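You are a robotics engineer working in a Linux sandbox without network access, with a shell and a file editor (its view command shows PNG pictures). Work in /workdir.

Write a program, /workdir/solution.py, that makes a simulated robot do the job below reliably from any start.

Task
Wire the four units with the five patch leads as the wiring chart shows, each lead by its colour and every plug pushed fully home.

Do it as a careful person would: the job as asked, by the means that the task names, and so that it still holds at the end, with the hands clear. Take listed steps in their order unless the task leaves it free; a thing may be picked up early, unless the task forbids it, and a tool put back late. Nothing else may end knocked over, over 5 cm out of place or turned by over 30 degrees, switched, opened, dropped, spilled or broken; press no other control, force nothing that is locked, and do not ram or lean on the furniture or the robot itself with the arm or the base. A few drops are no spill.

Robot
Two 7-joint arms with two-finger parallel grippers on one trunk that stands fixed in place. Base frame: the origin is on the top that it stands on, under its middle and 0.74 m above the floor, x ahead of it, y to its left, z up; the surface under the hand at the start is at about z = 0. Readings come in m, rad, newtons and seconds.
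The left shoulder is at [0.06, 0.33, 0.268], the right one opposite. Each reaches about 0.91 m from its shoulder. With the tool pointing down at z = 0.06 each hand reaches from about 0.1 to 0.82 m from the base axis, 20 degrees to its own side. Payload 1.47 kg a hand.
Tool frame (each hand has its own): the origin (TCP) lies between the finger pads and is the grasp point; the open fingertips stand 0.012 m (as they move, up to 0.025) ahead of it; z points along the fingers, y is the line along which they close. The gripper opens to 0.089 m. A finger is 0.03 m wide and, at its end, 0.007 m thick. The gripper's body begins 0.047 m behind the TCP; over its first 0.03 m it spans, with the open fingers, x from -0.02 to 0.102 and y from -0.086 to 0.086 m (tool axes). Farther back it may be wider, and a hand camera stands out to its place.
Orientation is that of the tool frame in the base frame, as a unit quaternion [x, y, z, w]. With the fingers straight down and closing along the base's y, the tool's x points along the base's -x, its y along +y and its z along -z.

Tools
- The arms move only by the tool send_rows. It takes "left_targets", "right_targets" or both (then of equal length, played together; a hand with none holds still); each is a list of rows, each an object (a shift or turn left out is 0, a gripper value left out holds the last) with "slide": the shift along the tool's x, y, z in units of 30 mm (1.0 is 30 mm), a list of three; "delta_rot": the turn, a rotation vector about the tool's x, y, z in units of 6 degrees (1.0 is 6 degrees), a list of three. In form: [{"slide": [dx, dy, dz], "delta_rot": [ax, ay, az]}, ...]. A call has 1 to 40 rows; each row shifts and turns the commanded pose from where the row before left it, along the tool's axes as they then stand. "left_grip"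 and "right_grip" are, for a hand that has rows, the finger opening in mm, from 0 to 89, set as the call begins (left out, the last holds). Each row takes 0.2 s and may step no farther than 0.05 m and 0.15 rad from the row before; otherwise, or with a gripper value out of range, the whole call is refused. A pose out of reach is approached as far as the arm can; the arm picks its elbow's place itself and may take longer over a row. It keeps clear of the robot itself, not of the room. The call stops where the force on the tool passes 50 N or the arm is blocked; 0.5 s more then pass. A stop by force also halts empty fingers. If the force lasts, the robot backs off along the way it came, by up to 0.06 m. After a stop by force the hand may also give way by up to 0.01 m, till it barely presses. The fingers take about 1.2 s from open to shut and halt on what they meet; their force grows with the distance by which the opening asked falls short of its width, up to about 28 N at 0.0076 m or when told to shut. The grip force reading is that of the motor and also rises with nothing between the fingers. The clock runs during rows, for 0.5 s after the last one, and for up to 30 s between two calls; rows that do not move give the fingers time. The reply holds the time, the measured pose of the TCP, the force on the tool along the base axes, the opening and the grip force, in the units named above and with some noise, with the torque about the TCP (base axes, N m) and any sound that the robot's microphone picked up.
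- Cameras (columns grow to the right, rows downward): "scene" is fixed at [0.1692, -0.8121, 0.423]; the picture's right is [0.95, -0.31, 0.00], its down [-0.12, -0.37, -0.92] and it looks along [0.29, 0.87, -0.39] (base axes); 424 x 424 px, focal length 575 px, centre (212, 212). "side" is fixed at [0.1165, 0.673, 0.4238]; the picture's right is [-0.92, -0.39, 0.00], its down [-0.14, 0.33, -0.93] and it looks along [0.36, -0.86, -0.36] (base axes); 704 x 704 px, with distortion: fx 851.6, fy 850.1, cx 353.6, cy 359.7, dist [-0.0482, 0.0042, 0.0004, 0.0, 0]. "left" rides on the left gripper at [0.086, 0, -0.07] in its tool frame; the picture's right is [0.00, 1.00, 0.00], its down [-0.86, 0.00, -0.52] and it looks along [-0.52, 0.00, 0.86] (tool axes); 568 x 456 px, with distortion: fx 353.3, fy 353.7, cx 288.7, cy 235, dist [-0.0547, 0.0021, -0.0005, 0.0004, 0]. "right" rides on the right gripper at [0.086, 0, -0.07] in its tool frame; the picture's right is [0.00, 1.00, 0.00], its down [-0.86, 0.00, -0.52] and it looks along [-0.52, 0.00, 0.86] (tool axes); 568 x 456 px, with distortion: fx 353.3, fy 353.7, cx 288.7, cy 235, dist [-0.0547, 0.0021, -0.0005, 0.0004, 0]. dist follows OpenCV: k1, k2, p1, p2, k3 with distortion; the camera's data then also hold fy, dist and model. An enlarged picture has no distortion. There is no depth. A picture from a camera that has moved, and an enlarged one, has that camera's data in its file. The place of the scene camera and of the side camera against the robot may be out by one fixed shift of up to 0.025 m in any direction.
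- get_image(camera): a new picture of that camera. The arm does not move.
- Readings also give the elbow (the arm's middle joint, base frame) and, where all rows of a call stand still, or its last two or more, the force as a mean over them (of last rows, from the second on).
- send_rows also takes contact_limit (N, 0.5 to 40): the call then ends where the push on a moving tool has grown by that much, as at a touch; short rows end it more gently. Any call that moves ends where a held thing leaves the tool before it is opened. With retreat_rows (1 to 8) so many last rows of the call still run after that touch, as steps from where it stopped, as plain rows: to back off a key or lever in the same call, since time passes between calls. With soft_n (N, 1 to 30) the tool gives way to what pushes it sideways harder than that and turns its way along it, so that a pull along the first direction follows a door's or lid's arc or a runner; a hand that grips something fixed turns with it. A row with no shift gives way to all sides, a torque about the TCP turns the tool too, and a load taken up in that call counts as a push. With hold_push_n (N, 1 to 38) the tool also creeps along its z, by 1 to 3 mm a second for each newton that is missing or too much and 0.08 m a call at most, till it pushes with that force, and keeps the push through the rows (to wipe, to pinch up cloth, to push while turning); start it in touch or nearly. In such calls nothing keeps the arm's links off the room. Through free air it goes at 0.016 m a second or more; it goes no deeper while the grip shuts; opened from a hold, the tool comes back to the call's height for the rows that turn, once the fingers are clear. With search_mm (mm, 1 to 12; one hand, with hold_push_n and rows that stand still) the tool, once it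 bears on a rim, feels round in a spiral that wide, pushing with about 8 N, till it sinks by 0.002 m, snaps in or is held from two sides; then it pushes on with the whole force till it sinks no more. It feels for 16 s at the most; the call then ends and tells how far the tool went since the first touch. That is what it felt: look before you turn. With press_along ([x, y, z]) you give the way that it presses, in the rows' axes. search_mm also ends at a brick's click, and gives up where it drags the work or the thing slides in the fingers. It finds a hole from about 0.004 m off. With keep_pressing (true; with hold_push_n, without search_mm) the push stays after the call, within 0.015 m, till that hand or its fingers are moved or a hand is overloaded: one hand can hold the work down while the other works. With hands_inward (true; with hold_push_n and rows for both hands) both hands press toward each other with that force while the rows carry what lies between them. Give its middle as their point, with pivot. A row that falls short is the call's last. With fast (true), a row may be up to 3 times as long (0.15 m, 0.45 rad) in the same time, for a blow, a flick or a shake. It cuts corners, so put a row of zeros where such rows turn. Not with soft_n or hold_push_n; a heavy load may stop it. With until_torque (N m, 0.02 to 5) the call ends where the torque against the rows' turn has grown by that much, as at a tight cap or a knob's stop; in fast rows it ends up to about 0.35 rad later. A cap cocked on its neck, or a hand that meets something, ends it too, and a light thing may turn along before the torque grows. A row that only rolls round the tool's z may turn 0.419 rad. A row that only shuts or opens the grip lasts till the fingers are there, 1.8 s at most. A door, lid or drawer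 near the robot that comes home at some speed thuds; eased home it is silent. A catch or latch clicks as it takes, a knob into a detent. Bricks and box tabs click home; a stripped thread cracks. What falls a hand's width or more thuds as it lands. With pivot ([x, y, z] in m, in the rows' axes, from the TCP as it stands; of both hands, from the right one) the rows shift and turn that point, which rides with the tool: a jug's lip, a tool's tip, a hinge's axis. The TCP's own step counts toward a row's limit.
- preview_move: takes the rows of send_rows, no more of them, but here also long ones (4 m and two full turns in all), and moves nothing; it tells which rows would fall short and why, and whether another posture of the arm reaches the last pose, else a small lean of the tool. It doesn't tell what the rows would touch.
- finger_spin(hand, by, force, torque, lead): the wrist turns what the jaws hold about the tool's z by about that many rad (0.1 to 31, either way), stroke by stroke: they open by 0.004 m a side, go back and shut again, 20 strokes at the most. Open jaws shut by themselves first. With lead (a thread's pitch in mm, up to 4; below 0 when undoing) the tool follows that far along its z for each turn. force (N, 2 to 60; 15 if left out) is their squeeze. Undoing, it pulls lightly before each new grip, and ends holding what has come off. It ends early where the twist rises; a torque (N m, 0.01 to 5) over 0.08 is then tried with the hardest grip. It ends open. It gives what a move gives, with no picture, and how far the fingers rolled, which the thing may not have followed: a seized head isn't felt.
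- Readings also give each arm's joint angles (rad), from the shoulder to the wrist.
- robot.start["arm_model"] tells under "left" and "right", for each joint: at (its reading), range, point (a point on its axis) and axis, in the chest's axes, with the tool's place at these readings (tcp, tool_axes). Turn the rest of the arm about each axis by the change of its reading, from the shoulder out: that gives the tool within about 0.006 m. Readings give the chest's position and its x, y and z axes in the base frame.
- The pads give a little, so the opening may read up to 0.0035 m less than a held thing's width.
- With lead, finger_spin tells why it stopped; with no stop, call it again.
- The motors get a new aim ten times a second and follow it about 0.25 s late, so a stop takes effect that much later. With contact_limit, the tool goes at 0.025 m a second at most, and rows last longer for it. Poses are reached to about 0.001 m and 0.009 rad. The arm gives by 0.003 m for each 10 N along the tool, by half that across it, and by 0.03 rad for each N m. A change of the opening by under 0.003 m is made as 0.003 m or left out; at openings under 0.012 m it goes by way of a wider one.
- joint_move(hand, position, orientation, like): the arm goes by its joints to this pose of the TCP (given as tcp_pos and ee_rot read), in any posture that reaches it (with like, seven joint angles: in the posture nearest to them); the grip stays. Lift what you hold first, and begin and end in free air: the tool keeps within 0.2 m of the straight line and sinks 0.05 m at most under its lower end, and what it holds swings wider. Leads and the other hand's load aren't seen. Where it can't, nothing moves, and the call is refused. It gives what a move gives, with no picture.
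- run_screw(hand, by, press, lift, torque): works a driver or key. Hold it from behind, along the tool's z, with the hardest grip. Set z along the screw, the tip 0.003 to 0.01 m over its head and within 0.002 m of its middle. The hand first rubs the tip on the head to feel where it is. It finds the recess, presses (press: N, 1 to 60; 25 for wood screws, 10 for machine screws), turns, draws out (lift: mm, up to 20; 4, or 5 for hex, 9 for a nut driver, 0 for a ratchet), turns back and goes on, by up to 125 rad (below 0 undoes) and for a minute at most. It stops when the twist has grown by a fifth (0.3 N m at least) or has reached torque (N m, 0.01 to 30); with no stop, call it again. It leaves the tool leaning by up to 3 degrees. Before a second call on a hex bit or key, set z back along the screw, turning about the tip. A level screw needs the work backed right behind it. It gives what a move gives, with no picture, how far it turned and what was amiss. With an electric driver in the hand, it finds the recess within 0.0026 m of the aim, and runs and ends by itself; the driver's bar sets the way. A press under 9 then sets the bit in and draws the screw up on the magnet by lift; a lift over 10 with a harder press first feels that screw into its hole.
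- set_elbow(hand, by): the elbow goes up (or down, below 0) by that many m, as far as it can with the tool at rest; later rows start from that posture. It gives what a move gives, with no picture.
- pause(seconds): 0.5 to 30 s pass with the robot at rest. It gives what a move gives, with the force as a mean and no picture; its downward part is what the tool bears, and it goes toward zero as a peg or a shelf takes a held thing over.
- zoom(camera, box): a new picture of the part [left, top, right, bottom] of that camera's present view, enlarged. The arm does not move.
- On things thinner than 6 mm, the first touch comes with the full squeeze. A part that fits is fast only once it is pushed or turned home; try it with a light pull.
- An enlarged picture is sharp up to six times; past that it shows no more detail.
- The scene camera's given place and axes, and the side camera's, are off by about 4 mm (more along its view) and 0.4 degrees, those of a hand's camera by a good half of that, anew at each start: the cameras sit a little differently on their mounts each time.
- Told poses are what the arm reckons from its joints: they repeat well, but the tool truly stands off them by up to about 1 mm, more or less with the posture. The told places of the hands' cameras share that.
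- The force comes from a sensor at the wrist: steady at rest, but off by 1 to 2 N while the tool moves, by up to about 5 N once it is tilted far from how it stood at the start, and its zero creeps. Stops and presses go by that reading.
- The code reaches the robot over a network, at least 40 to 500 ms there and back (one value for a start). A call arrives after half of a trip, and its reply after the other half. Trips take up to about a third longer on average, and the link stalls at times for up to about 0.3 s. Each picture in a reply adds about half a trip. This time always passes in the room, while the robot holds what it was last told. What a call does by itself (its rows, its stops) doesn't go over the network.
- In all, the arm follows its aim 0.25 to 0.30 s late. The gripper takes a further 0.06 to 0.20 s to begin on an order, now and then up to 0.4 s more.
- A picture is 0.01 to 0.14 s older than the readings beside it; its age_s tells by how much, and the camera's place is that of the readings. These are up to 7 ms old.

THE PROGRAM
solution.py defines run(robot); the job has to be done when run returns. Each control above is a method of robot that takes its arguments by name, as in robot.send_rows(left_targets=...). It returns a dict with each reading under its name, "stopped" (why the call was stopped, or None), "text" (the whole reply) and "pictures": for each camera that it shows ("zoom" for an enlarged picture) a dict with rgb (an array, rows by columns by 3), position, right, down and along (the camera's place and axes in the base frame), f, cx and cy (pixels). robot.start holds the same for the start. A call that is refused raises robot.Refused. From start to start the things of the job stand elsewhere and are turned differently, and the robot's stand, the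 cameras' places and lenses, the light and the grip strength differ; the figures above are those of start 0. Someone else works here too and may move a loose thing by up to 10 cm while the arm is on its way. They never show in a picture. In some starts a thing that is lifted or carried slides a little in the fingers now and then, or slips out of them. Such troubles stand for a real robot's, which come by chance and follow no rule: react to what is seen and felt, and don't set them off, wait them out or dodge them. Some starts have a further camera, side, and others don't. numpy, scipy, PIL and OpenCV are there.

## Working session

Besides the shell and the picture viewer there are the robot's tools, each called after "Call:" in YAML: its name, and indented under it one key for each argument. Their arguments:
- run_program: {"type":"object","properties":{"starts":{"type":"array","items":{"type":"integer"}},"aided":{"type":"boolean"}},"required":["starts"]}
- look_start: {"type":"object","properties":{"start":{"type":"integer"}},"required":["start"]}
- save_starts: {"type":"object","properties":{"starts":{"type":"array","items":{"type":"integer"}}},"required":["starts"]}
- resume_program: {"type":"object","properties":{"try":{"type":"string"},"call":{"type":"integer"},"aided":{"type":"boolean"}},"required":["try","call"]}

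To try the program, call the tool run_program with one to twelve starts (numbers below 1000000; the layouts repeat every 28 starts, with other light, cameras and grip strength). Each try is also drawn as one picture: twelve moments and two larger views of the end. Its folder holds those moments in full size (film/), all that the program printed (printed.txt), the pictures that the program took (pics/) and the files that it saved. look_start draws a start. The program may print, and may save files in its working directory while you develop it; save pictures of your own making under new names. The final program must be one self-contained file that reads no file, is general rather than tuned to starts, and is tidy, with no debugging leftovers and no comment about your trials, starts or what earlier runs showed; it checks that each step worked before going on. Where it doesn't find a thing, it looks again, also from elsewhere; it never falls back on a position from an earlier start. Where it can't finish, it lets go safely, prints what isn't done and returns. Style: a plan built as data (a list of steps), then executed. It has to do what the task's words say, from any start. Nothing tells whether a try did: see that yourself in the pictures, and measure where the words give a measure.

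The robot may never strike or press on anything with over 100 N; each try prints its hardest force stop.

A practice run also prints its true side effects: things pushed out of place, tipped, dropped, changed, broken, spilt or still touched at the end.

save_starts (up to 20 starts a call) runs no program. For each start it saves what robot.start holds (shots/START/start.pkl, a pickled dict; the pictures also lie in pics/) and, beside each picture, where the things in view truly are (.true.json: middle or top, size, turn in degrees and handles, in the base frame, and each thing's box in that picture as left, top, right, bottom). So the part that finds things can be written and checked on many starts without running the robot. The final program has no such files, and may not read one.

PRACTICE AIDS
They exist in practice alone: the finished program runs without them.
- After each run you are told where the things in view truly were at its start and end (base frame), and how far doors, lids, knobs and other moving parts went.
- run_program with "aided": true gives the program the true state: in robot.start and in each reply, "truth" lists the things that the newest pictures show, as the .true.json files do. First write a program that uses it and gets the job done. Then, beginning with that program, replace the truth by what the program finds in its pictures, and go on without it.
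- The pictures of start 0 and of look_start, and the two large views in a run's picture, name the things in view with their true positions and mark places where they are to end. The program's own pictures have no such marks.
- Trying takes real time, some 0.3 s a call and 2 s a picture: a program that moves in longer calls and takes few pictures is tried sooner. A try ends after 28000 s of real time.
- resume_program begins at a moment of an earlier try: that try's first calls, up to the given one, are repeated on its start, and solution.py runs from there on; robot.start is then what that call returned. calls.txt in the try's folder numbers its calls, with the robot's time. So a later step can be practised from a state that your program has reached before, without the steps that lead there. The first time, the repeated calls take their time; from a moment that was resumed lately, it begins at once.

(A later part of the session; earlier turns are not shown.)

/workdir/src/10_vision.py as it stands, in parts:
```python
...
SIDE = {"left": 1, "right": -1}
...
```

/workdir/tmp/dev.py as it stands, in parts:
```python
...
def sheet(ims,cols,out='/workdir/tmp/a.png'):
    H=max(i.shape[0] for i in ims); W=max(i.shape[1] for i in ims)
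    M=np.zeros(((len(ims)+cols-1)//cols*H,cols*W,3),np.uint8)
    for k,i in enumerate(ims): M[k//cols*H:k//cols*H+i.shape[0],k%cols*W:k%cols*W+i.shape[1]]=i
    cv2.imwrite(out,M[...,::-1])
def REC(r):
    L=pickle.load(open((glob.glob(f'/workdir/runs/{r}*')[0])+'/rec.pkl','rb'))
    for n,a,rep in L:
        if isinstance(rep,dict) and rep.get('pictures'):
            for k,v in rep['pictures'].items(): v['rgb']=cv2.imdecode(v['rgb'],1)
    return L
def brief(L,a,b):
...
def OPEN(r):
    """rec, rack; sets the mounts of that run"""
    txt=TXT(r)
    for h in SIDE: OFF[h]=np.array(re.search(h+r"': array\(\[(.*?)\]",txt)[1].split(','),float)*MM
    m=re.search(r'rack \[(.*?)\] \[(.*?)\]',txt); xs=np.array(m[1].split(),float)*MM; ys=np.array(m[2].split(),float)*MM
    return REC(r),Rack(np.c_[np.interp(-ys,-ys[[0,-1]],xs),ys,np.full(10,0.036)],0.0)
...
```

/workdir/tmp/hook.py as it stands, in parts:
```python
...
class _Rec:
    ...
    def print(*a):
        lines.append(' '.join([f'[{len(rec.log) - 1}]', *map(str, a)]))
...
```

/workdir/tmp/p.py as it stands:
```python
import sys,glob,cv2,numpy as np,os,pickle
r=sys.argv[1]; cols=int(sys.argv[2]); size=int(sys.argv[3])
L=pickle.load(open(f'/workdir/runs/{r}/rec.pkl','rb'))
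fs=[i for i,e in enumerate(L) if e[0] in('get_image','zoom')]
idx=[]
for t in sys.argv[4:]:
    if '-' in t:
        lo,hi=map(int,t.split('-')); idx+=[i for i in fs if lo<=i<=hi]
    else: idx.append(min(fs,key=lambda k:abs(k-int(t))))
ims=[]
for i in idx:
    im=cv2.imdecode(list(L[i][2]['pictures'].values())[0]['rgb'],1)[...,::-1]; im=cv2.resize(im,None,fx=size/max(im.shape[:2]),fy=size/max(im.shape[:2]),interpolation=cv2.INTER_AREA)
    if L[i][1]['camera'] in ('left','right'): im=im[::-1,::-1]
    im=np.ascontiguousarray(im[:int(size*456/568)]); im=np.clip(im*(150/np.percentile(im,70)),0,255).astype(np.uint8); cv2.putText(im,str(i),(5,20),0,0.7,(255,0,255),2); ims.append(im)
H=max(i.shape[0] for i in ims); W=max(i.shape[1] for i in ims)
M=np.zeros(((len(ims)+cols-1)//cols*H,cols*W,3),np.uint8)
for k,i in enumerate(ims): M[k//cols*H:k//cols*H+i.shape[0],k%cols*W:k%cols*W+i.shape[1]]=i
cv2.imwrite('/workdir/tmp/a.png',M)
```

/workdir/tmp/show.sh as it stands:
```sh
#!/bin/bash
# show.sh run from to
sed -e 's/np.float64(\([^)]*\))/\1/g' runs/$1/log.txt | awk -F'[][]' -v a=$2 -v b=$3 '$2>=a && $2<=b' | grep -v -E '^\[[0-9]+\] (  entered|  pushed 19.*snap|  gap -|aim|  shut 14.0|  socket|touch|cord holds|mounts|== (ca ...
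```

```bash
cd /workdir; ls runs/014_start3 | head -20; cat runs/014_start3/printed.txt | tail -40; sed -n 145,166p runs/014_start3/calls.txt; grep -E '^\[(14[0-9]|15[0-9])\]' runs/014_start3/log.txt; cat tmp/dev.py
```

```text
calls.txt
film
film.png
log.txt
pics
printed.txt
rec.pkl
solution.py
[366]   socket 9 [-1.1  0.3 -0.9] [1.0, 1.0, 0.68]
[367] real 702 cpu 26 pictures 120
145 316.5 s send_rows
146 318.1 s send_rows
147 319.7 s send_rows
148 335.6 s send_rows
149 335.9 s zoom
150 337.4 s send_rows
151 339.6 s send_rows
152 342.1 s send_rows
153 343.3 s send_rows
154 343.5 s zoom
155 345.4 s send_rows
156 348.1 s send_rows
157 348.4 s get_image
158 350.5 s send_rows
159 350.7 s get_image
160 353.6 s send_rows
161 354.6 s send_rows
162 357.1 s send_rows
163 357.4 s get_image
164 359.4 s send_rows
165 359.6 s get_image
166 362.3 s send_rows
[141] loose r(363 -81 5 17)(343 -19 6 18) y(387 213 7 -12)(413 177 7 -12)
[143] take red [362.5 -81.1   5.4] 17 pitch 1 again [-0.   0.1 -0. ] 1.00
[143]   grasp [6.0, 22.0, 1.5] entry [0, 12] sweep 0.34 plain 0.40
[147]   shut 14.0 [ 0.   0.  -0.1]
[149] aim [-6.7  0.  20. ] pitch -0.3 ring [-1.2 -0.1  0. ] 0.36
[151]   entered 3.3 [-10.7   0.   -0.5] [-4.5 -1.7  2.7] 
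[152]   pushed 19 left 10.8 -> 1.2 [ 5.2  0.  -3.2] None stopped in row 9 (
[154]   gap 0.8 [-7.1  0.  20.5] pitch -0.7 [ 2.4 -0.3 -0.6]
[155] == plug_in red 1 345.4
[159] loose r(348 -22 5 61) y(391 215 7 -19)(412 179 7 -10)
import sys,glob,pickle,os,time
src=''.join(open(f).read() for f in sorted(glob.glob('/workdir/src/[1-8]*.py')))
exec(compile(src,'/workdir/tmp/all.py','exec')); open('/workdir/tmp/all.py','w').write(src)
np.set_printoptions(precision=2,suppress=True,linewidth=170)
def LOG(r): return pickle.load(open((glob.glob(f'/workdir/runs/{r}*')[0])+'/log.pkl','rb'))
def toolpose(e,h=None):
    h=h or e['cam']; st=e['state']; return Pose(np.array(st[h+'_tcp_pos']),Rotation.from_quat(st[h+'_ee_rot']).as_matrix())
OFF={'left':np.array([-0.24,-0.84,-2.04])*MM,'right':np.array([-0.16,-0.48,-1.89])*MM}
def V(e,white=None): return View(e['pic'],toolpose(e).p,CAMERA_MOUNT+OFF[e['cam']],white)
def draw(view,poses,sc=1,col=(255,255,255),pts=(),hid=False):
    im=np.clip(view.rgb*170,0,255).astype(np.uint8)
    if hid: im[view.labels==HIDDEN]=im[view.labels==HIDDEN]//2+np.array([60,0,60],np.uint8)
    im=cv2.resize(im,None,fx=sc,fy=sc,interpolation=cv2.INTER_CUBIC)
    for pose in poses:
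        for sh in (BODY,BOOT):
            hull=cv2.convexHull(view.project(pose.apply(sh)).astype(np.float32))[:,0]
            cv2.polylines(im,[(((hull+0.5)*sc-0.5)*16).round().astype(np.int32)],True,col,1,cv2.LINE_AA,4)
        cv2.circle(im,tuple(int(k) for k in ((view.project(pose.apply(PIN_TIP))+0.5)*sc-0.5).round()),2,(255,0,255),-1)
    for p in pts: cv2.circle(im,tuple(int(k) for k in ((view.project(p)+0.5)*sc-0.5).round()),2,(0,255,255),-1)
    return im
def sheet(ims,cols,out='/workdir/tmp/a.png'):
    H=max(i.shape[0] for i in ims); W=max(i.shape[1] for i in ims)
    M=np.zeros(((len(ims)+cols-1)//cols*H,cols*W,3),np.uint8)
    for k,i in enumerate(ims): M[k//cols*H:k//cols*H+i.shape[0],k%cols*W:k%cols*W+i.shape[1]]=i
    cv2.imwrite(out,M[...,::-1])
def REC(r):
    L=pickle.load(open((glob.glob(f'/workdir/runs/{r}*')[0])+'/rec.pkl','rb'))
    for n,a,rep in L:
        if isinstance(rep,dict) and rep.get('pictures'):
            for k,v in rep['pictures'].items(): v['rgb']=cv2.imdecode(v['rgb'],1)
    return L
def brief(L,a,b):
    for i in range(a,min(b+1,len(L))):
        n,ar,rep=L[i]
        opts={k:(len(v) if 'targets' in k else v) for k,v in ar.items()}
        if isinstance(rep,str): print(i,n,opts,'REFUSED',rep); continue
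        h=[x for x in SIDE if x+'_targets' in ar or ar.get('hand')==x]
        if h:
            h=h[0]; P=Pose(np.array(rep[h+'_tcp_pos']),Rotation.from_quat(rep[h+'_ee_rot']).as_matrix())
            print(i,round(rep['time_s'],1),opts,(P.p*1000).round(1),'yaw',round(P.yaw/DEG,1),'tilt',round(P.tilt/DEG,1),'F',rep[h+'_ft_force'],'w',round(rep[h+'_width']*1000,1),rep.get('heard') or '',(rep['stopped'] or '')[:70])
        else: print(i,n,ar)
def pics(L,idx,cols=3,size=None):
    ims=[]
    for i in idx:
        im=list(L[i][2]['pictures'].values())[0]['rgb'].copy()
        if size: im=cv2.resize(im,None,fx=size/im.shape[1],fy=size/im.shape[1],interpolation=cv2.INTER_AREA)
        im=np.ascontiguousarray(im[::-1,::-1])
        cv2.putText(im,str(i),(5,20),0,0.7,(255,0,255),2); ims.append(im)
    sheet(ims,cols)
def RV(L,i,white=None,mount=None):
    n,a,rep=L[i]; h=a['camera']; pic=list(rep['pictures'].values())[0]
    j=i
    while not (isinstance(L[j][2],dict) and h+'_tcp_pos' in L[j][2]): j-=1
    v=View(pic,L[j][2][h+'_tcp_pos'],CAMERA_MOUNT+OFF[h] if mount is None else mount,white)
    if n=='get_image': v.hide_fingers(L[j][2][h+'_width'])
    return v
def PIC(r,i):
    fs=sorted(glob.glob(f'/workdir/runs/{r}/pics/*.png'))
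    return fs
import re
def TXT(r):
    d=glob.glob(f'/workdir/runs/{r}*')[0]
    return open(d+('/log.txt' if os.path.exists(d+'/log.txt') else '/printed.txt')).read()
def OPEN(r):
    """rec, rack; sets the mounts of that run"""
    txt=TXT(r)
    for h in SIDE: OFF[h]=np.array(re.search(h+r"': array\(\[(.*?)\]",txt)[1].split(','),float)*MM
    m=re.search(r'rack \[(.*?)\] \[(.*?)\]',txt); xs=np.array(m[1].split(),float)*MM; ys=np.array(m[2].split(),float)*MM
    return REC(r),Rack(np.c_[np.interp(-ys,-ys[[0,-1]],xs),ys,np.full(10,0.036)],0.0)
def VS(L,rack,idx):
    idx=[min((k for k,e in enumerate(L) if e[0]=='get_image'),key=lambda k:abs(k-i)) for i in idx]
    vs=[RV(L,i) for i in idx]
    for v in vs: v.hide(rack.solid())
    return vs
def fmt(ps): return ','.join(f'({p.p[0]*1000:.0f} {p.p[1]*1000:.0f} {p.p[2]*1000:.1f} {p.yaw/DEG:.0f})' for p in ps)
```

```bash
cd /workdir; for r in 1 12 17; do echo "#### $r"; tmp/show.sh 014_start$r 0 500 200 | grep -v '^\[[0-9]*\] loose' | grep -v 'plain 0.00' ; grep -h '  socket' runs/014_start$r/log.txt | awk '{printf "%s %s %s | ", $3,$4,$5}'; echo; done
```

```text
#### 1
[24] rack [462.4 459.6] [ 178.4  108.4   64.    19.6  -44.7  -88.5 -132.5 -196.9 -240.7 -284.6]
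[39] order green blue red orange yellow gr=0.6 go=1.2 over ['ro', 'gb']
[39] == plug_in green 1 57.1
[45] take green [ 416.5 -121.8    5.9] 3 pitch 4 again [ 0.2 -0.7 -0. ] 0.92
[47]   shut 14.1 [0.  0.2 0.1]
[55] == plug_in green 1 97.1
[63] take green [ 410.2 -177.2    5.4] -37 pitch -1 again [ 0.9  0.3 -0. ] 0.97
[65]   shut 14.1 [-0.1 -0.1  0.2]
[72] == plug_in blue 1 139.3
[78] take blue [ 337.7 -100.5    5.7] 15 pitch 1 again [ 0.7  0.4 -0. ] 1.00
[80]   shut 14.1 [-0.2  0.2  0.2]
[87] == plug_in blue 1 171.5
[93] take blue [ 323.8 -234.     5.3] -57 pitch 4 again [ 0.1 -0.2 -0. ] 1.00
[95]   shut 14.1 [-0.2  0.   0. ]
[102] == plug_in red 1 204.5
[108] take red [314.9  -7.5   5.8] -14 pitch 2 again [-0.3 -0.1  0. ] 1.00
[108]   grasp [6.0, 22.0, 5.0] entry [0, 0]  0.05 plain 0.18
[110]   shut 14.1 [-0.1 -0.1  0.1]
[111] plug_in: the lead caught on something
[114] == plug_in red 2 237.2
[130] take red [ 341.6 -123.8    6.6] -27 pitch 1 again [-0. -0. -0.] 1.00
[130]   grasp [6.0, 22.0, 1.5] entry [34, 0]  0.50 plain 2.60
[132]   shut 14.1 [0.3 0.2 0.1]
[137] lay down at [ 337. -284.    7.] 0.000
[140] plug_in: the red plug has shifted too far in the fingers
[141] == plug_in red 3 300.8
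[151] take red [ 411.3 -309.8    6.8] -19 pitch -5 again [ 0.2  0.4 -0. ] 1.00
[153]   shut 14.1 [-0.2  0.1  0.3]
[160] == plug_in red 1 333.2
[170] take red [354.1 -17.3   8.2] 65 pitch -8 again [ 0.9 -0.3 -0. ] 1.00
[170]   grasp [4.0, 22.0, 5.0] entry [0, 0]  0.08 plain 1.55
[172]   shut 14.1 [ 0.  -0.3  0. ]
[179] == plug_in orange 1 371.7
[186] take orange [411.7 109.1   6.2] 5 pitch 2 again [-0.2  0.2  0. ] 1.00
[188]   shut 14.1 [ 0.1 -0.2  0.1]
[195] == plug_in orange 1 406.9
[201] take orange [387.4 -48.5   6.1] -56 pitch 4 again [ 0.3 -0.7 -0. ] 0.93
[201]   grasp [6.0, 22.0, 1.5] entry [24, 0] sweep 0.37 plain 1.90
[205]   shut 14.1 [ 0.2  0.3 -0.2]
[212] == plug_in yellow 1 444.9
[216] == draw_back yellow 1 448.8
[218] draw yellow [316. 216.   2.] [338. 216.   2.] [-110.  -66.    0.] left
[221]   touch [338.5 215.8  24.5] [-0.1 -0.1  0. ]
[223]   drawn [-110.2  -65.3    0.3] [ 0.   0.1 -0.4]
[224] == plug_in yellow 2 465.6
[230] take yellow [402.7 196.2   6.6] 38 pitch 3 again [ 0.3  0.3 -0. ] 0.98
[230]   grasp [6.0, 17.5, 1.5] entry [34, 0]  0.54 plain 1.90
[232]   shut 14.1 [ 0.  -0.4  0.3]
[235] lay down at [231. -50.   7.] 0.000
[238] == plug_in yellow 3 505.0
[248] take yellow [294.3 178.3   6.6] 45 pitch 3 again [0.  0.7 0. ] 0.96
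[248]   grasp [4.0, 17.5, 5.0] entry [0, 0]  0.49 plain 1.90
[250]   shut 14.1 [-0.3  0.   0.1]
[257] == plug_in yellow 1 545.8
[264] take yellow [282.3 -68.6   6. ] -63 pitch 2 again [-0.3 -0.3 -0. ] 0.98
[264]   grasp [4.0, 22.0, 1.5] entry [0, 0]  0.12 plain 0.12
[265] plug_in: the fingers meet something at the yellow plug
[266] == plug_in yellow 2 566.0
[272] take yellow [282.4 -68.8   5.8] -64 pitch 4 again [-0.4 -0.4 -0. ] 1.00
[272]   grasp [6.0, 22.0, 1.5] entry [0, 0] sweep 0.30 plain 0.83
[276]   shut 14.1 [-0.2  0.2  0.4]
[283] == check  1 606.1
[297] real 622 cpu 21 pictures 100
0 [-1.8 -0.7 | 1 [-0.7 -0.3 | 2 [-1.1 -0.4 | 3 [-1. -0.2 | 4 [-1.5 -0.2 | 5 [-1.1 -0.2 | 6 [-0.6 -0.3 | 7 [-0.2 0.5 | 8 [-0. 0.1 | 9 [ 0.4 | 
#### 12
[24] rack [458.7 460.7] [ 177.8  108.1   64.4   20.5  -43.4  -87.3 -131.2 -195.1 -239.2 -283.3]
[39] order orange green blue red yellow oy=1.1 gr=1.1 over ['or', 'gb']
[39] == plug_in orange 1 57.1
[45] take orange [430.1 106.4   6.2] -15 pitch 1 again [0.3 0.2 0. ] 1.00
[47]   shut 14.1 [ 0.  -0.1  0.1]
[54] == plug_in orange 1 91.4
[60] take orange [371.1  30.2   6.3] -28 pitch -1 again [ 0.2 -0.1  0. ] 1.00
[62]   shut 14.1 [-0.2  0.   0.3]
[69] == plug_in green 1 123.9
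[75] take green [ 398.2 -121.3    6.1] 8 pitch 0 again [-0.   0.2 -0. ] 0.98
[77]   shut 14.1 [0.3 0.3 0.2]
[84] == plug_in green 1 160.0
[91] take green [ 405.4 -158.     5.7] -50 pitch -0 again [ 1.1 -0.5 -0. ] 1.00
[93]   shut 14.1 [ 0.  -0.1  0.2]
[100] == plug_in blue 1 196.7
[106] take blue [ 435.1 -260.4    6.3] -25 pitch 2 again [ 0.3 -0.4 -0. ] 0.77
[108]   shut 14.1 [-0.1  0.   0.1]
[117] == plug_in blue 1 232.5
[123] take blue [ 408.  -316.4    5.7] -48 pitch 2 again [ 0.8 -0.4 -0. ] 1.00
[125]   shut 14.1 [ 0.1 -0.3  0.1]
[134] == plug_in red 1 266.1
[140] take red [339.    0.5   6. ] -8 pitch 2 again [ 0.2 -0.5 -0. ] 1.00
[142]   shut 14.1 [ 0.   0.1 -0.2]
[149] == plug_in red 1 306.6
[159] take red [368.   17.3   7.8] 67 pitch -8 again [ 0.5  0.4 -0. ] 1.00
[161]   shut 14.1 [-0.2  0.1 -0.1]
[168] == plug_in yellow 1 346.0
[174] take yellow [408.  169.    6.2] -26 pitch 2 again [ 0.5 -0.1  0. ] 1.00
[174]   grasp [6.0, 17.5, 5.0] entry [0, -12] sweep 0.99 plain inf
[177] plug_in: the fingers meet something at the yellow plug
[178] == plug_in yellow 2 363.8
[184] take yellow [408.2 169.2   6. ] -26 pitch 1 again [ 0.4 -0.4  0. ] 0.91
[184]   grasp [10.0, 22.0, 1.5] entry [24, -12] sweep 0.43 plain inf
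[188]   shut 14.1 [0.1 2.1 0.3]
[191] lay down at [230. -50.   7.] 0.000
[194] == plug_in yellow 3 404.0
[206] take yellow [223.1 -61.3   7.6] -44 pitch -9 again [ 1.5 -0.3  0. ] 1.00
[208]   shut 14.1 [-0.3  0.   0.2]
[215] == plug_in yellow 1 456.6
[221] take yellow [335.7 126.6   9.3] 77 pitch -9 again [2.  0.8 0. ] 0.83
[221]   grasp [4.0, 17.5, 5.0] entry [0, 0]  0.44 plain 1.88
[223]   shut 14.1 [0.1 0.1 0.3]
[228] lay down at [336.  10.   7.] 0.011
[231] plug_in: the yellow plug has shifted too far in the fingers
[232] == plug_in yellow 2 501.4
[238] take yellow [366.2  -2.5   7.1] 32 pitch -6 again [0.5 0.1 0. ] 1.00
[240]   shut 14.1 [0.1 0.1 0.3]
[251] == check  1 537.6
[265] real 545 cpu 18 pictures 88
0 [ 0.7 | 1 [ 1.4 | 2 [ 1.5 | 3 [ 1.2 | 4 [ 1.2 | 5 [-0.3 -0.2 | 6 [ 0.6 | 7 [ 0.3 | 8 [-0.3 -0.5 | 9 [ 0.1 | 
#### 17
[24] rack [460.6 459.3] [ 177.7  107.5   63.5   19.5  -44.5  -88.4 -132.3 -196.1 -239.9 -283.9]
[39] order orange green red blue yellow gr=2.1 rb=0.2 over ['rg', 'or', 'gr']
[39] == plug_in orange 1 63.1
[45] take orange [365.5  18.4   7.4] -4 pitch 1 again [-0.8  0.1 -0. ] 1.00
[57] == plug_in orange 1 109.9
[63] take orange [360.6 -41.2   7.8] -54 pitch -0 again [-0.2  0.  -0. ] 1.00
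[63]   grasp [10.0, 22.0, 5.0] entry [-44, 0]  0.79 plain 3.71
[65]   shut 3.1 [ 0.2 -0.1  0.1]
[66] plug_in: the fingers shut to -10.9 mm of the orange plug's width
[67] == plug_in orange 2 133.8
[73] take orange [369.9 -65.3   9.2] -62 pitch -6 again [-0.1 -0.1 -0. ] 0.94
[73]   grasp [14.0, 17.5, 1.5] entry [34, 0]  0.81 plain 4.05
[80] lay down at [327. 108.   7.] 0.005
[83] plug_in: the orange plug is not seen in the fingers
[84] == plug_in orange 3 185.0
[90] take orange [350.   87.6   6. ] -48 pitch 1 again [0.7 0.1 0. ] 1.00
[99] == plug_in green 1 220.8
[105] take green [ 360.  -138.7    6.3] -23 pitch 0 again [-0.1  0.  -0. ] 0.98
[105]   grasp [6.0, 22.0, 5.0] entry [0, 0]  0.03 plain 3.20
[114] == plug_in green 1 259.3
[121] take green [ 358.4 -176.1    4.8] -61 pitch 1 again [ 0.5 -1.3 -0. ] 0.91
[130] == plug_in red 1 299.8
[136] take red [ 387.8 -117.3    5.8] -22 pitch 2 again [-0.  -0.2 -0. ] 1.00
[147] lay down at [ 336. -284.    7.] 0.000
[150] plug_in: the red plug is not seen in the fingers
[151] == plug_in red 2 358.9
[157] take red [ 341.  -285.3    5.5] -26 pitch 2 again [-0.5 -0.  -0. ] 1.00
[169] == plug_in red 1 396.5
[175] take red [ 382.7 -103.2    5.2] 50 pitch 1 again [ 1.4  0.7 -0. ] 1.00
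[189] lay down at [ 337. -132.    7.] 0.000
[192] plug_in: the red plug is not seen in the fingers
[193] == plug_in red 2 453.6
[203] take red [ 436.5 -146.8    6.4] 28 pitch 2 again [ 0.2  0.5 -0. ] 0.98
[203]   grasp [10.0, 22.0, 1.5] entry [0, 0]  0.03 plain inf
[212] == plug_in blue 1 489.9
[218] take blue [ 395.3 -314.6    6.3] 32 pitch 4 again [ 0.4  0.6 -0. ] 1.00
[225]   pushed 19 left 10.7 -> 2.9 [-1.6 -0.8 -0.1] None stopped in row 12 
[226]   gap 2.6 [-6.7 -0.  21. ] pitch -0.5 [-1.6 -0.8 -0.1]
[227]   pushed 25 left 2.6 -> -1.7 [-0.9 -0.1 -0.4] snap stopped in row 11 
[229] == plug_in blue 1 533.4
[235] take blue [ 424.  -338.5    6.2] -45 pitch 4 again [-0.6 -0.3 -0. ] 1.00
[244] == plug_in yellow 1 567.7
[251] take yellow [431.  246.1   6.4] -34 pitch 2 again [0.7 0.2 0. ] 1.00
[256] lay down at [230. -51.   7.] 0.000
[259] == plug_in yellow 2 613.1
[278] take yellow [298.6  -4.2   4.8] -24 pitch 2 again [ 0.2 -0.5  0. ] 1.00
[278]   grasp [6.0, 22.0, 5.0] entry [0, 0]  0.03 plain 0.10
[283] lay down at [230. -51.   7.] 0.000
[286] == plug_in yellow 3 665.6
[292] take yellow [298.3 181.5   6.2] 31 pitch 2 again [-0.3  0.9  0. ] 0.96
[292]   grasp [14.0, 22.0, 5.0] entry [0, 0]  0.14 plain 1.90
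[302] == plug_in yellow 1 705.7
[312] take yellow [305.4 -79.6   5.1] -61 pitch 4 again [ 0.6 -0.9 -0. ] 1.00
[322] == check  1 750.5
[337] real 691 cpu 21 pictures 111
0 [-1.4 0. | 1 [-0.2 0.4 | 2 [ 0.1 | 3 [-0.1 0.7 | 4 [ 0.5 | 5 [ 0.6 | 6 [0.7 0.4 | 7 [-0. 0.4 | 8 [ 1.1 | 9 [ 0.5 | 
```

```bash
cd /workdir; for r in 1 3 12 17; do echo "## $r"; grep -E '  pushed|  gap|^\[[0-9]+\] aim' runs/014_start$r/log.txt | sed -e 's/stopped in row.*//' | awk '{if ($2=="aim") printf "\n%s ", $1; if ($2=="aim") {i=index($0,"ring"); printf "%s | ", substr($0,i)} else if ($2=="pushed") printf "%s ", substr($0,index($0,"pushed")+7); else printf "GAP %s | ", $3}'; echo; done
```

```text
## 1

[49] ring [-2.4  0.5  0. ] 0.26 | 19 left 9.9 -> -1.2 [ 6.6 -2.4 -3.7] snap  GAP -1.5 | 
[67] ring [-3.   0.6  0. ] 0.25 | 19 left 10.2 -> -1.5 [-1.  -0.3 -0.4] snap  GAP -1.9 | 
[82] ring [-3.2  0.6  0. ] 0.2 | 19 left 9.5 -> -1.9 [-1.8 -0.4 -0.7] snap  GAP -2.4 | 
[97] ring [-2.   0.7  0. ] 0.31 | 19 left 9.7 -> -1.4 [-1.3  0.1  0.4] snap  GAP -1.9 | 
[134] ring [-2.2  0.9  0. ] 0.29 | 
[155] ring [-2.  1.  0.] 0.4 | 19 left 9.1 -> -3.2 [-2.2 -0.5 -0.5] snap  GAP -2.7 | 
[174] ring [-2.5  0.5  0. ] 0.36 | 19 left 9.4 -> -1.3 [-1.2 -0.1 -0.2] snap  GAP -1.8 | 
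[190] ring [-3.4 -0.1  0. ] 0.25 | 19 left 9.3 -> -1.1 [-1.4  0.2  0.4] snap  GAP -1.4 | 
[207] ring [-2.9  0.1  0. ] 0.35 | 19 left 9.4 -> -1.4 [-1.2 -0.3  0.7] snap  GAP -1.4 | 
[252] ring [-2.4  0.7  0. ] 0.33 | 19 left 9.1 -> -1.1 [-1.1 -0.5  0.1] snap  GAP -1.2 | 
[278] ring [-2.7  1.   0. ] 0.34 | 19 left 9.9 -> -1.8 [-1.5 -0.3 -0.6] snap  GAP -2.1 | 
## 3

[49] ring [-2.  -0.3  0. ] 0.28 | 19 left 9.8 -> 0.3 [ 5.8 -2.1 -3.7] snap  GAP 0.1 | 
[66] ring [-1.5 -0.1  0. ] 0.32 | 19 left 9.8 -> 3.1 [-1.6  0.3 -0.3] None  GAP 2.8 | 25 left 2.8 -> -1.8 [-0.2 -1.2 -2.7] snap  GAP -1.5 | 
[86] ring [-1.5 -0.1  0. ] 0.36 | 19 left 9.1 -> -1.1 [-1.3  1.1 -1.7] snap  GAP -1.0 | 
[101] ring [-1.2 -0.2  0. ] 0.42 | 19 left 9.5 -> -0.4 [ 7.1  1.3 -6.2] snap  GAP -0.8 | 
[117] ring [-2.5 -0.9  0. ] 0.35 | 19 left 9.0 -> -1.6 [-1.1 -0.6 -0.1] snap  GAP -2.0 | 
[132] ring [-2.7 -0.6  0. ] 0.38 | 19 left 10.2 -> -1.9 [-2.6 -0.4 -0.4] snap  GAP -2.5 | 
[149] ring [-1.2 -0.1  0. ] 0.36 | 19 left 10.8 -> 1.2 [ 5.2  0.  -3.2] None  GAP 0.8 | 
[294] ring [-1.4 -0.   0. ] 0.31 | 19 left 10.4 -> 1.8 [-0.2 -0.4 -2.9] None  GAP 2.0 | 25 left 2.1 -> -2.5 [-21.5   6.3   4.3] snap  GAP -2.1 | 
[316] ring [-1.2 -0.2  0. ] 0.38 | 19 left 9.9 -> -2.1 [-0.4 -0.6 -3.8] snap  GAP -1.7 | 
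[346] ring [-1.6 -0.3  0. ] 0.34 | 19 left 9.4 -> 3.3 [-0.5 -0.5  0.6] None  GAP 3.0 | 25 left 2.9 -> -1.9 [-0.8 -0.4 -0.3] snap  GAP -2.2 | 
## 12

[49] ring [0.2 0.4 0. ] 0.34 | 19 left 9.5 -> -1.1 [-1.1 -0.6  0.6] snap  GAP -1.3 | 
[64] ring [-0.3  0.1  0. ] 0.38 | 19 left 9.2 -> -1.7 [-1.4  0.  -0.5] snap  GAP -2.0 | 
[79] ring [-0.3 -0.4  0. ] 0.31 | 19 left 9.4 -> -1.2 [-1.2 -0.2  0.2] snap  GAP -1.4 | 
[95] ring [-0.7 -0.4  0. ] 0.29 | 19 left 9.3 -> -1.5 [-0.9  0.4 -0.4] snap  GAP -1.9 | 
[110] ring [-0.4 -0.5  0. ] 0.34 | 19 left 9.9 -> 0.1 [ 4.4  1.  -1.9] snap  GAP -0.3 | 
[127] ring [-1.4 -0.6  0. ] 0.41 | 19 left 9.9 -> -1.2 [ 6.5  2.1 -3.3] snap  GAP -1.4 | 
[144] ring [-1.5 -0.5  0. ] 0.33 | 19 left 9.3 -> -1.3 [-1.5 -0.7  0.1] snap  GAP -1.7 | 
[163] ring [-0.6 -0.5  0. ] 0.38 | 19 left 9.6 -> -1.8 [-1.9  0.  -0.2] snap  GAP -1.9 | 
[210] ring [-0.8 -0.8  0. ] 0.34 | 19 left 9.8 -> -1.9 [-1.   0.5 -0.8] snap  GAP -1.5 | 
[225] ring [-0.1 -0.3  0. ] 0.38 | 
[242] ring [-0.3 -0.3  0. ] 0.33 | 19 left 9.4 -> -2.5 [-16.4  -6.3   3.4] snap  GAP -2.2 | 
## 17

[49] ring [-1.6  0.   0. ] 0.27 | 19 left 10.0 -> -0.1 [ 6.3 -1.7 -4. ] snap  GAP -0.4 | 
[94] ring [-1.8  1.1  0. ] 0.24 | 19 left 9.7 -> -0.8 [-1.1 -0.7 -0.6] snap  GAP -1.3 | 
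[109] ring [-1.5  0.2  0. ] 0.27 | 19 left 9.9 -> -0.9 [-1.2  0.2  0.3] snap  GAP -1.2 | 
[125] ring [-0.2  0.8  0. ] 0.26 | 19 left 10.1 -> -0.1 [-1.2 -0.1 -0.3] snap  GAP -0.6 | 
[140] ring [0.1 0.1 0. ] 0.29 | 19 left 9.9 -> -0.6 [-0.9  0.1 -0.6] snap  
[161] ring [0. 0. 0.] 0.24 | 19 left 10.4 -> -0.1 [ 6.9  1.9 -3.8] snap  GAP -0.4 | 
[179] ring [-0.6  0.6  0. ] 0.27 | 19 left 9.2 -> -0.4 [ 6.4  1.  -2.9] snap  
[207] ring [-1.   0.6  0. ] 0.27 | 19 left 9.1 -> -1.2 [-1.   0.1 -0.8] snap  GAP -1.5 | 
[222] ring [-1.1  1.1  0. ] 0.31 | 19 left 10.7 -> 2.9 [-1.6 -0.8 -0.1] None  GAP 2.6 | 25 left 2.6 -> -1.7 [-0.9 -0.1 -0.4] snap  GAP -2.0 | 
[239] ring [-0.5  0.4  0. ] 0.26 | 19 left 10.5 -> -0.7 [-1.5 -0.2  0. ] snap  GAP -1.3 | 
[296] ring [-1.7  1.   0. ] 0.26 | 19 left 10.5 -> -0.8 [ 5.3  1.7 -2.2] snap  GAP -0.8 | 
[316] ring [-1.7  0.3  0. ] 0.25 | 19 left 9.8 -> -0.5 [ 6.8  1.9 -4.3] snap  GAP -0.7 | 
```

```bash
cd /workdir; cat > tmp/t20.py <<'E'
exec(open('/workdir/tmp/dev.py').read())
L,rack=OPEN('014_start3')
brief(L,148,162)
for i in (160,161): print(L[i][2]['right_joint angles'], L[i][2]['text'][:700])
print({k:[(j['range']) for j in v['joints']] if isinstance(v,dict) and 'joints' in v else v for k,v in L[0][2]['arm_model'].items()})
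brief(L,338,343)
for i in (341,): print(L[i][2]['right_joint angles'],L[i][2]['left_joint angles'])
print(L[152][2]['text'])
E
python3 tmp/t20.py
```

```text
148 335.6 {'right_targets': 24, 'contact_limit': 5} [ 417.4 -282.9   56.4] yaw -0.3 tilt 0.1 F [-0.5, 0.1, -0.4] w 14.0  
149 zoom {'camera': 'right', 'box': [189, 230, 389, 430]}
150 337.4 {'right_targets': 3, 'contact_limit': 5} [ 421.2 -284.6   56.1] yaw -0.3 tilt 0.1 F [-0.5, 0.2, -0.6] w 14.0  
151 339.6 {'right_targets': 7, 'contact_limit': 7} [ 428.7 -283.9   55.6] yaw 0.0 tilt -0.6 F [-5.0, -1.5, 2.1] w 14.0  
152 342.1 {'right_targets': 15, 'contact_limit': np.float64(14.505586795623817)} [ 438.2 -284.1   55.6] yaw 0.1 tilt -0.5 F [4.7, 0.2, -3.8] w 14.0  stopped in row 9 (right hand): the force on the tool changed by as muc
153 343.3 {'right_targets': 2} [ 438.2 -284.1   55.7] yaw 0.1 tilt -0.5 F [1.9, -0.1, -1.2] w 14.0  
154 zoom {'camera': 'right', 'box': [189, 230, 389, 430]}
155 345.4 {'right_targets': 1, 'right_grip': 22.0} [ 438.  -283.2   55.2] yaw 0.1 tilt -0.5 F [-0.3, -0.1, -0.3] w 22.1  
156 348.1 {'right_targets': 10, 'right_grip': 22.0} [372.  -79.4 125.5] yaw -0.0 tilt -15.1 F [-0.3, -0.4, -0.5] w 22.1  
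157 get_image {'camera': 'right'}
158 350.5 {'right_targets': 6, 'right_grip': 22.0} [373.4  40.7 124.7] yaw -0.0 tilt -15.1 F [-0.6, -0.2, -0.5] w 22.1  
159 get_image {'camera': 'right'}
160 353.6 {'right_targets': 13, 'right_grip': 22.0} [354.9  -4.5 114.9] yaw 42.4 tilt -4.7 F [-0.3, 0.0, -0.5] w 22.1  
161 354.6 {'right_targets': 6} [354.9  -4.7 114. ] yaw 42.4 tilt -4.7 F [-0.5, 0.1, -0.4] w 22.1  
162 357.1 {'right_targets': 9, 'right_grip': 22.0} [377.5  38.4 125.3] yaw 0.2 tilt -14.9 F [-0.5, -0.3, -0.5] w 22.1  
[-2.231, -0.115, 3.061, 2.238, 0.014, 0.871, -3.058] time_s: 353.6
left_tcp_pos: [0.2687, 0.3802, 0.2481]
left_ee_rot: [-0.001, 1.0, -0.002, 0.002]
left_ft_force: [0.2, 0.4, 0.3]
left_moment: [-0.06, 0.04, 0.01]
left_width: 0.0221
left_finger_force: 0.1
left_joint angles: [-2.25, 1.365, 2.492, 2.648, -0.648, 1.758, -2.545]
left_elbow: [-0.0901, 0.5671, 0.3689]
right_tcp_pos: [0.3549, -0.0045, 0.1149]
right_ee_rot: [-0.361, 0.932, -0.017, -0.037]
right_ft_force: [-0.3, 0.0, -0.5]
right_moment: [-0.01, -0.04, -0.01]
right_width: 0.0221
right_finger_force: 0.2
right_joint angles: [-2.231, -0.115, 3.061, 2.238, 0.014, 0.871, -3.058]
right_elbow: [0.1161, -0.265, 0.553]
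right hand out of reach, approached as far as the arm can: row 8 (row 8: joint 
[-2.227, -0.117, 3.06, 2.238, 0.016, 0.869, -3.058] time_s: 354.6
left_tcp_pos: [0.2687, 0.3802, 0.2481]
left_ee_rot: [-0.002, 1.0, -0.002, 0.002]
left_ft_force: [0.2, 0.4, 0.2]
left_moment: [-0.06, 0.04, 0.01]
left_width: 0.0221
left_finger_force: 0.0
left_joint angles: [-2.25, 1.365, 2.492, 2.646, -0.648, 1.758, -2.545]
left_elbow: [-0.0901, 0.5671, 0.3689]
right_tcp_pos: [0.3549, -0.0047, 0.114]
right_ee_rot: [-0.361, 0.932, -0.017, -0.037]
right_ft_force: [-0.5, 0.1, -0.4]
right_moment: [-0.02, -0.06, -0.01]
right_width: 0.0221
right_finger_force: 0.0
right_joint angles: [-2.227, -0.117, 3.06, 2.238, 0.016, 0.869, -3.058]
right_elbow: [0.116, -0.2642, 0.553]
right hand out of reach, approached as far as the arm can: row 1 (row 1: joint 3,
{'left': {'at': [0.47298, -0.06161, 0.06545, 1.98985, 0.00367, 1.213, -2.60333], 'range': [[-3.05433, 3.05433], [-2.02458, 2.05949], [-3.05433, 3.05433], [-0.05236, 3.15905], [-3.05433, 3.05433], [-1.65806, 3.10669], [-3.05433, 3.05433]], 'point': [[0.06, 0.33, 0.0], [0.06, 0.33, 0.0], [0.0439, 0.3382, 0.2925], [0.0889, 0.3114, 0.2957], [0.3878, 0.1331, 0.2485], [0.3878, 0.1331, 0.2485], [0.4531, 0.0943, 0.1515]], 'axis': [[0.0, 0.0, -1.0], [0.4555, 0.8902, 0.0], [0.0549, -0.0281, -0.9981], [0.5127, 0.8586, 0.004], [-0.805, 0.4791, 0.3499], [0.5116, 0.8592, 0.0006], [-0.0007, -0.0003, 1.0]], 'slides': [False, False, False, False, False, False, False], 'tcp': [0.4532, 0.0943, 0.0017], 'tool_axes': [[-1.0, -0.0012, -0.0007], [-0.0012, 1.0, 0.0003], [0.0007, 0.0003, -1.0]]}, 'right': {'at': [1.62403, -0.79133, -0.99536, 2.13593, -0.63931, 1.52123, -2.3061], 'range': [[-3.05433, 3.05433], [-2.02458, 2.05949], [-3.05433, 3.05433], [-0.05236, 3.15905], [-3.05433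, 3.05433], [-1.65806, 3.10669], [-3.05433, 3.05433]], 'point': [[0.06, -0.33, 0.0], [0.06, -0.33, 0.0], [0.0711, -0.5381, 0.206], [0.114, -0.5157, 0.2263], [0.3799, -0.2908, 0.2714], [0.3799, -0.2908, 0.2714], [0.4308, -0.2343, 0.1744]], 'axis': [[0.0, 0.0, 1.0], [-0.9986, -0.0533, 0.0], [0.0379, -0.7103, 0.7029], [-0.5749, 0.5598, 0.5967], [0.67, 0.7407, -0.0495], [-0.7416, 0.6708, 0.0011], [-0.0008, 0.0007, -1.0]], 'slides': [False, False, False, False, False, False, False], 'tcp': [0.4307, -0.2342, 0.0246], 'tool_axes': [[-1.0, 0.0001, 0.0008], [0.0001, 1.0, 0.0007], [-0.0008, 0.0007, -1.0]]}}
338 get_image {'camera': 'right'}
339 716.8 {'right_targets': 6, 'right_grip': 22.0} [378.2  37.6 126. ] yaw -0.4 tilt -14.8 F [-0.6, 0.1, -0.6] w 22.1  
340 get_image {'camera': 'right'}
341 720.8 {'right_targets': 13, 'right_grip': 22.0} [347.9 -22.8  84.8] yaw 60.7 tilt -0.1 F [-0.3, 0.5, -0.5] w 22.1  
342 get_image {'camera': 'right'}
343 727.1 {'right_targets': 25, 'contact_limit': 5, 'right_grip': 22.0} [345.1 -27.4  27.1] yaw 61.6 tilt -0.2 F [-0.2, 0.5, -0.5] w 22.1  
[-0.604, 0.632, 1.457, 2.347, -0.833, 0.911, -2.779] [-2.309, 1.309, 2.508, 2.644, -0.613, 1.716, -2.599]
time_s: 342.1
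left_tcp_pos: [0.2688, 0.3803, 0.2481]
left_ee_rot: [-0.002, 1.0, -0.002, 0.002]
left_ft_force: [0.2, 0.4, 0.1]
left_moment: [-0.07, 0.04, 0.01]
left_width: 0.0221
left_finger_force: 0.1
left_joint angles: [-2.25, 1.365, 2.492, 2.648, -0.648, 1.758, -2.545]
left_elbow: [-0.0901, 0.5661, 0.3691]
right_tcp_pos: [0.4382, -0.2841, 0.0556]
right_ee_rot: [-0.001, 1.0, -0.001, -0.004]
right_ft_force: [4.7, 0.2, -3.8]
right_moment: [-0.01, -0.11, -0.01]
right_width: 0.014
right_finger_force: 27.5
right_joint angles: [-2.588, -0.049, 2.714, 2.564, 0.038, 0.541, -3.051]
right_elbow: [0.124, -0.3158, 0.5578]
right joints allow a turn about the tool's z of: [6.109, 0.0]
chest position: [-0.0001, -0.0, 0.268]
chest axes: [[1.0, 0.0, -0.0001], [0.0, 1.0, 0.0], [0.0001, 0.0, 1.0]]
stopped in row 9 (right hand): the force on the tool changed by as much as was asked; the commanded pose now lies on the row's line, as far along as the tool got
```

```bash
cd /workdir; cat > tmp/t20.py <<'E'
exec(open('/workdir/tmp/dev.py').read())
for r,rng in (('014_start3',(216,219)),('014_start12',(175,178)),('014_start1',(109,114)),('014_start1',(265,266)),('014_start1',(132,135)),('014_start12',(222,226)),('014_start17',(75,79))):
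    L,rack=OPEN(r); print(r); brief(L,*rng)
for r in ('014_start1','014_start3','014_start12','014_start17'):
    L=REC(r)
    lo=np.array([-3.054,-2.02,-3.054,-0.05,-3.054,-1.66,-3.054]); hi=np.array([3.054,2.06,3.054,3.159,3.054,3.107,3.054])
    out=[]
    for i,(n,a,rep) in enumerate(L):
        for h in SIDE:
            if h+'_targets' in a and isinstance(rep,dict):
                q=np.array(rep[h+'_joint angles']); m=np.minimum(q-lo,hi-q)
                if m.min()<0.12: out.append(f'{i}{h[0]}:j{m.argmin()+1}={m.min():.2f}')
    print(r,' '.join(out))
E
python3 tmp/t20.py | cut -c1-900; python3 tmp/p.py 014_start17 4 380 78 79 140 143 144 179 185 186 2>&1 | tail -3; grep -n -E '^(7[5-9]|14[0-6]|17[89]|18[0-7]) ' runs/014_start17/calls.txt | tr '\n' ';'
```

```text
014_start3
216 438.3 {'right_targets': 20, 'contact_limit': 5, 'right_grip': 0.0} [403.  178.1  39.5] yaw -9.9 tilt 0.0 F [-1.4, -3.7, -0.6] w 0.0  
217 439.8 {'right_targets': 1, 'right_grip': 22.0} [402.4 176.6  38.8] yaw -10.0 tilt -0.2 F [-2.4, -5.4, -0.9] w 21.6  
218 441.2 {'right_targets': 3, 'contact_limit': 5} [402.9 177.9  35.9] yaw -10.1 tilt -0.2 F [-3.4, -4.3, 1.3] w 22.4  stopped in row 3 (right hand): the force on the tool changed by as muc
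219 443.7 {'right_targets': 2, 'contact_limit': 8} [400.  173.3  59.6] yaw -10.2 tilt -0.8 F [-1.8, -2.3, -3.1] w 21.6  stopped in row 2 (right hand): the force on the tool changed by as muc
014_start12
175 357.4 {'right_targets': 15, 'contact_limit': 5, 'right_grip': 0.0} [402.3 170.9  40.4] yaw -25.5 tilt 0.1 F [-0.6, -0.6, 0.5] w 0.0  
176 358.9 {'right_targets': 1, 'right_grip': 17.5} [400.8 170.6  40.7] yaw -25.5 tilt 0.1 F [-3.3, -2.8, 1.3] w 17.6  
177 360.3 {'right_targets': 4, 'contact_limit': 5} [401.2 172.2  37.7] yaw -25.5 tilt 0.1 F [-2.2, -3.2, 2.0] w 17.6  stopped in row 4 (right hand): the force on the tool changed by as muc
178 363.8 {'right_targets': 2, 'contact_limit': 8} [401.9 172.1 109.4] yaw -25.5 tilt 0.2 F [0.3, 0.0, 0.0] w 18.1  
014_start1
109 215.2 {'right_targets': 14, 'contact_limit': 5, 'right_grip': 22.0} [307.8  -5.2  29.5] yaw -14.1 tilt -0.0 F [0.0, -0.2, 0.2] w 21.9  
110 216.7 {'right_targets': 1, 'right_grip': 0.0} [307.9  -5.3  29.4] yaw -14.1 tilt -0.0 F [-0.1, -0.3, 0.3] w 14.1  
111 227.4 {'right_targets': 29, 'contact_limit': 5} [ 348.8 -130.6  110.6] yaw -8.3 tilt -0.0 F [1.3, 2.5, -1.1] w 14.1  stopped in row 16 (right hand): the force on the tool changed by as mu
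112 231.7 {'right_targets': 17, 'contact_limit': 3} [ 348.3 -130.7   31.3] yaw -7.8 tilt -0.1 F [0.8, 0.7, 0.1] w 14.1  stopped in row 17 (right hand): the force on the tool changed by as mu
113 233.4 {'right_targets': 1, 'right_grip': 22.0} [ 347.7 -131.8   31.4] yaw -7.9 tilt -0.1 F [0.3, -0.3, 0.0] w 21.9  
114 237.2 {'right_targets': 2, 'contact_limit': 8} [ 347.7 -131.7  109.7] yaw -7.9 tilt 0.2 F [0.1, -0.1, -0.2] w 21.9  
014_start1
265 562.1 {'right_targets': 15, 'contact_limit': 5, 'right_grip': 22.0} [280.  -64.3  28.2] yaw -63.5 tilt -0.0 F [0.1, -1.3, 3.4] w 21.9  stopped in row 15 (right hand): the force on the tool changed by as mu
266 566.0 {'right_targets': 3, 'contact_limit': 8} [279.7 -64.4 110.3] yaw -63.3 tilt -0.1 F [0.2, -0.3, -0.1] w 21.9  
014_start1
132 267.6 {'right_targets': 1, 'right_grip': 0.0} [ 335.9 -120.2   27. ] yaw -27.8 tilt -0.2 F [0.7, -0.1, 0.1] w 14.1  
133 282.9 {'right_targets': 23, 'contact_limit': 5} [ 416.  -284.4   56.5] yaw -0.7 tilt 0.2 F [0.1, -0.1, 0.0] w 14.1  
134 zoom {'camera': 'right', 'box': [189, 230, 389, 430]}
135 284.1 {'right_targets': 2} [ 412.5 -284.3   56.4] yaw -0.7 tilt 0.2 F [0.0, -0.1, -0.2] w 14.1  
014_start12
222 469.7 {'right_targets': 14, 'contact_limit': 5, 'right_grip': 17.5} [335.2 128.   32.7] yaw 79.3 tilt -8.2 F [-0.1, 0.4, 0.3] w 16.8  
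223 470.9 {'right_targets': 1, 'right_grip': 0.0} [335.3 128.   32.7] yaw 79.3 tilt -8.2 F [0.0, 0.5, 0.6] w 14.1  
224 482.8 {'right_targets': 26, 'contact_limit': 5} [419.2  20.2  58.3] yaw 0.5 tilt 0.0 F [0.4, 0.1, 0.4] w 14.1  
225 zoom {'camera': 'right', 'box': [189, 230, 389, 430]}
226 484.3 {'right_targets': 3} [414.1  20.9  58. ] yaw 0.6 tilt 0.0 F [0.4, 0.1, 0.4] w 14.1  
014_start17
75 151.4 {'left_targets': 1, 'left_grip': 0.0} [364.8 -54.5  29.4] yaw -62.5 tilt -6.7 F [0.2, -0.3, -0.2] w 14.0  
76 165.0 {'left_targets': 23, 'contact_limit': 5} [409.7 107.5  55.3] yaw -0.1 tilt 0.1 F [0.3, -0.4, -0.6] w 14.0  
77 zoom {'camera': 'left', 'box': [189, 230, 389, 430]}
78 166.9 {'left_targets': 3} [405.7 107.9  55.5] yaw -0.1 tilt 0.2 F [0.7, -0.1, -0.6] w 14.0  
79 173.0 {'left_targets': 9, 'contact_limit': 5} [338.  107.7 110.5] yaw -0.1 tilt 0.2 F [0.5, -0.5, -0.6] w 14.0  
014_start1 19r:j4=0.09 56l:j7=-0.01
014_start3 19r:j4=0.10 96r:j4=0.11 98r:j4=0.05 99r:j4=0.05 148r:j7=0.10 150r:j7=0.07 151r:j7=0.00 152r:j7=0.00 153r:j7=0.00 155r:j7=0.01 160r:j3=-0.01 161r:j3=-0.01 166r:j7=-0.01 167r:j7=-0.01 172r:j7=-0.01 173r:j3=-0.00 178r:j3=-0.01 179r:j3=-0.01 184r:j7=-0.01 185r:j7=-0.01 190r:j7=-0.01 191r:j7=-0.01 196r:j7=-0.01 197r:j3=0.00 202r:j7=-0.00 203r:j7=-0.01 208r:j7=-0.01 209r:j7=-0.01 264r:j7=0.07 266r:j7=0.06 267r:j7=0.06 268r:j7=0.06 269r:j7=0.10
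014_start12 19r:j4=0.10
014_start17 19r:j4=0.10 323r:j7=0.02 331r:j7=-0.01
75:75 151.4 s send_rows;76:76 165.0 s send_rows;77:77 165.3 s zoom;78:78 166.9 s send_rows;79:79 173.0 s send_rows;140:140 328.8 s zoom;141:141 330.4 s send_rows;142:142 332.5 s send_rows;143:143 336.0 s send_rows;144:144 336.2 s zoom;145:145 340.2 s send_rows;146:146 346.8 s send_rows;178:178 420.6 s send_rows;179:179 420.9 s zoom;180:180 422.5 s send_rows;181:181 424.7 s send_rows;182:182 427.6 s send_rows;183:183 429.0 s send_rows;184:184 430.2 s send_rows;185:185 431.4 s send_rows;186:186 431.6 s zoom;187:187 435.6 s send_rows;
```

```bash
cd /workdir; cat > tmp/t20.py <<'E'
exec(open('/workdir/tmp/dev.py').read())
ims=[]
for r,idx in (('014_start17',(77,94,140,144,179,186)),('014_start1',(134,155)),('014_start12',(225,242))):
    L=REC(r)
    for i in idx:
        im=list(L[i][2]['pictures'].values())[0]['rgb'].copy(); im=cv2.resize(im,(360,360),interpolation=cv2.INTER_AREA)
        im=np.ascontiguousarray(im[::-1,::-1]); cv2.putText(im,r[9:]+':'+str(i),(5,20),0,0.7,(255,0,255),2); ims.append(im)
sheet(ims,5)
E
python3 tmp/t20.py; grep -E '^\[(134|225|77|140|179)\] aim' runs/014_start{1,12,17}/log.txt
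```

```text
runs/014_start1/log.txt:[134] aim [ 0.8  0.  20.2] pitch -0.2 ring [-2.2  0.9  0. ] 0.29
runs/014_start12/log.txt:[225] aim [ 0.1  0.  23.7] pitch 0.8 ring [-0.1 -0.3  0. ] 0.38
runs/014_start17/log.txt:[140] aim [-6.3  0.  20.8] pitch -0.4 ring [0.1 0.1 0. ] 0.29
runs/014_start17/log.txt:[179] aim [-5.6  0.  20.9] pitch -3.8 ring [-0.6  0.6  0. ] 0.27
```

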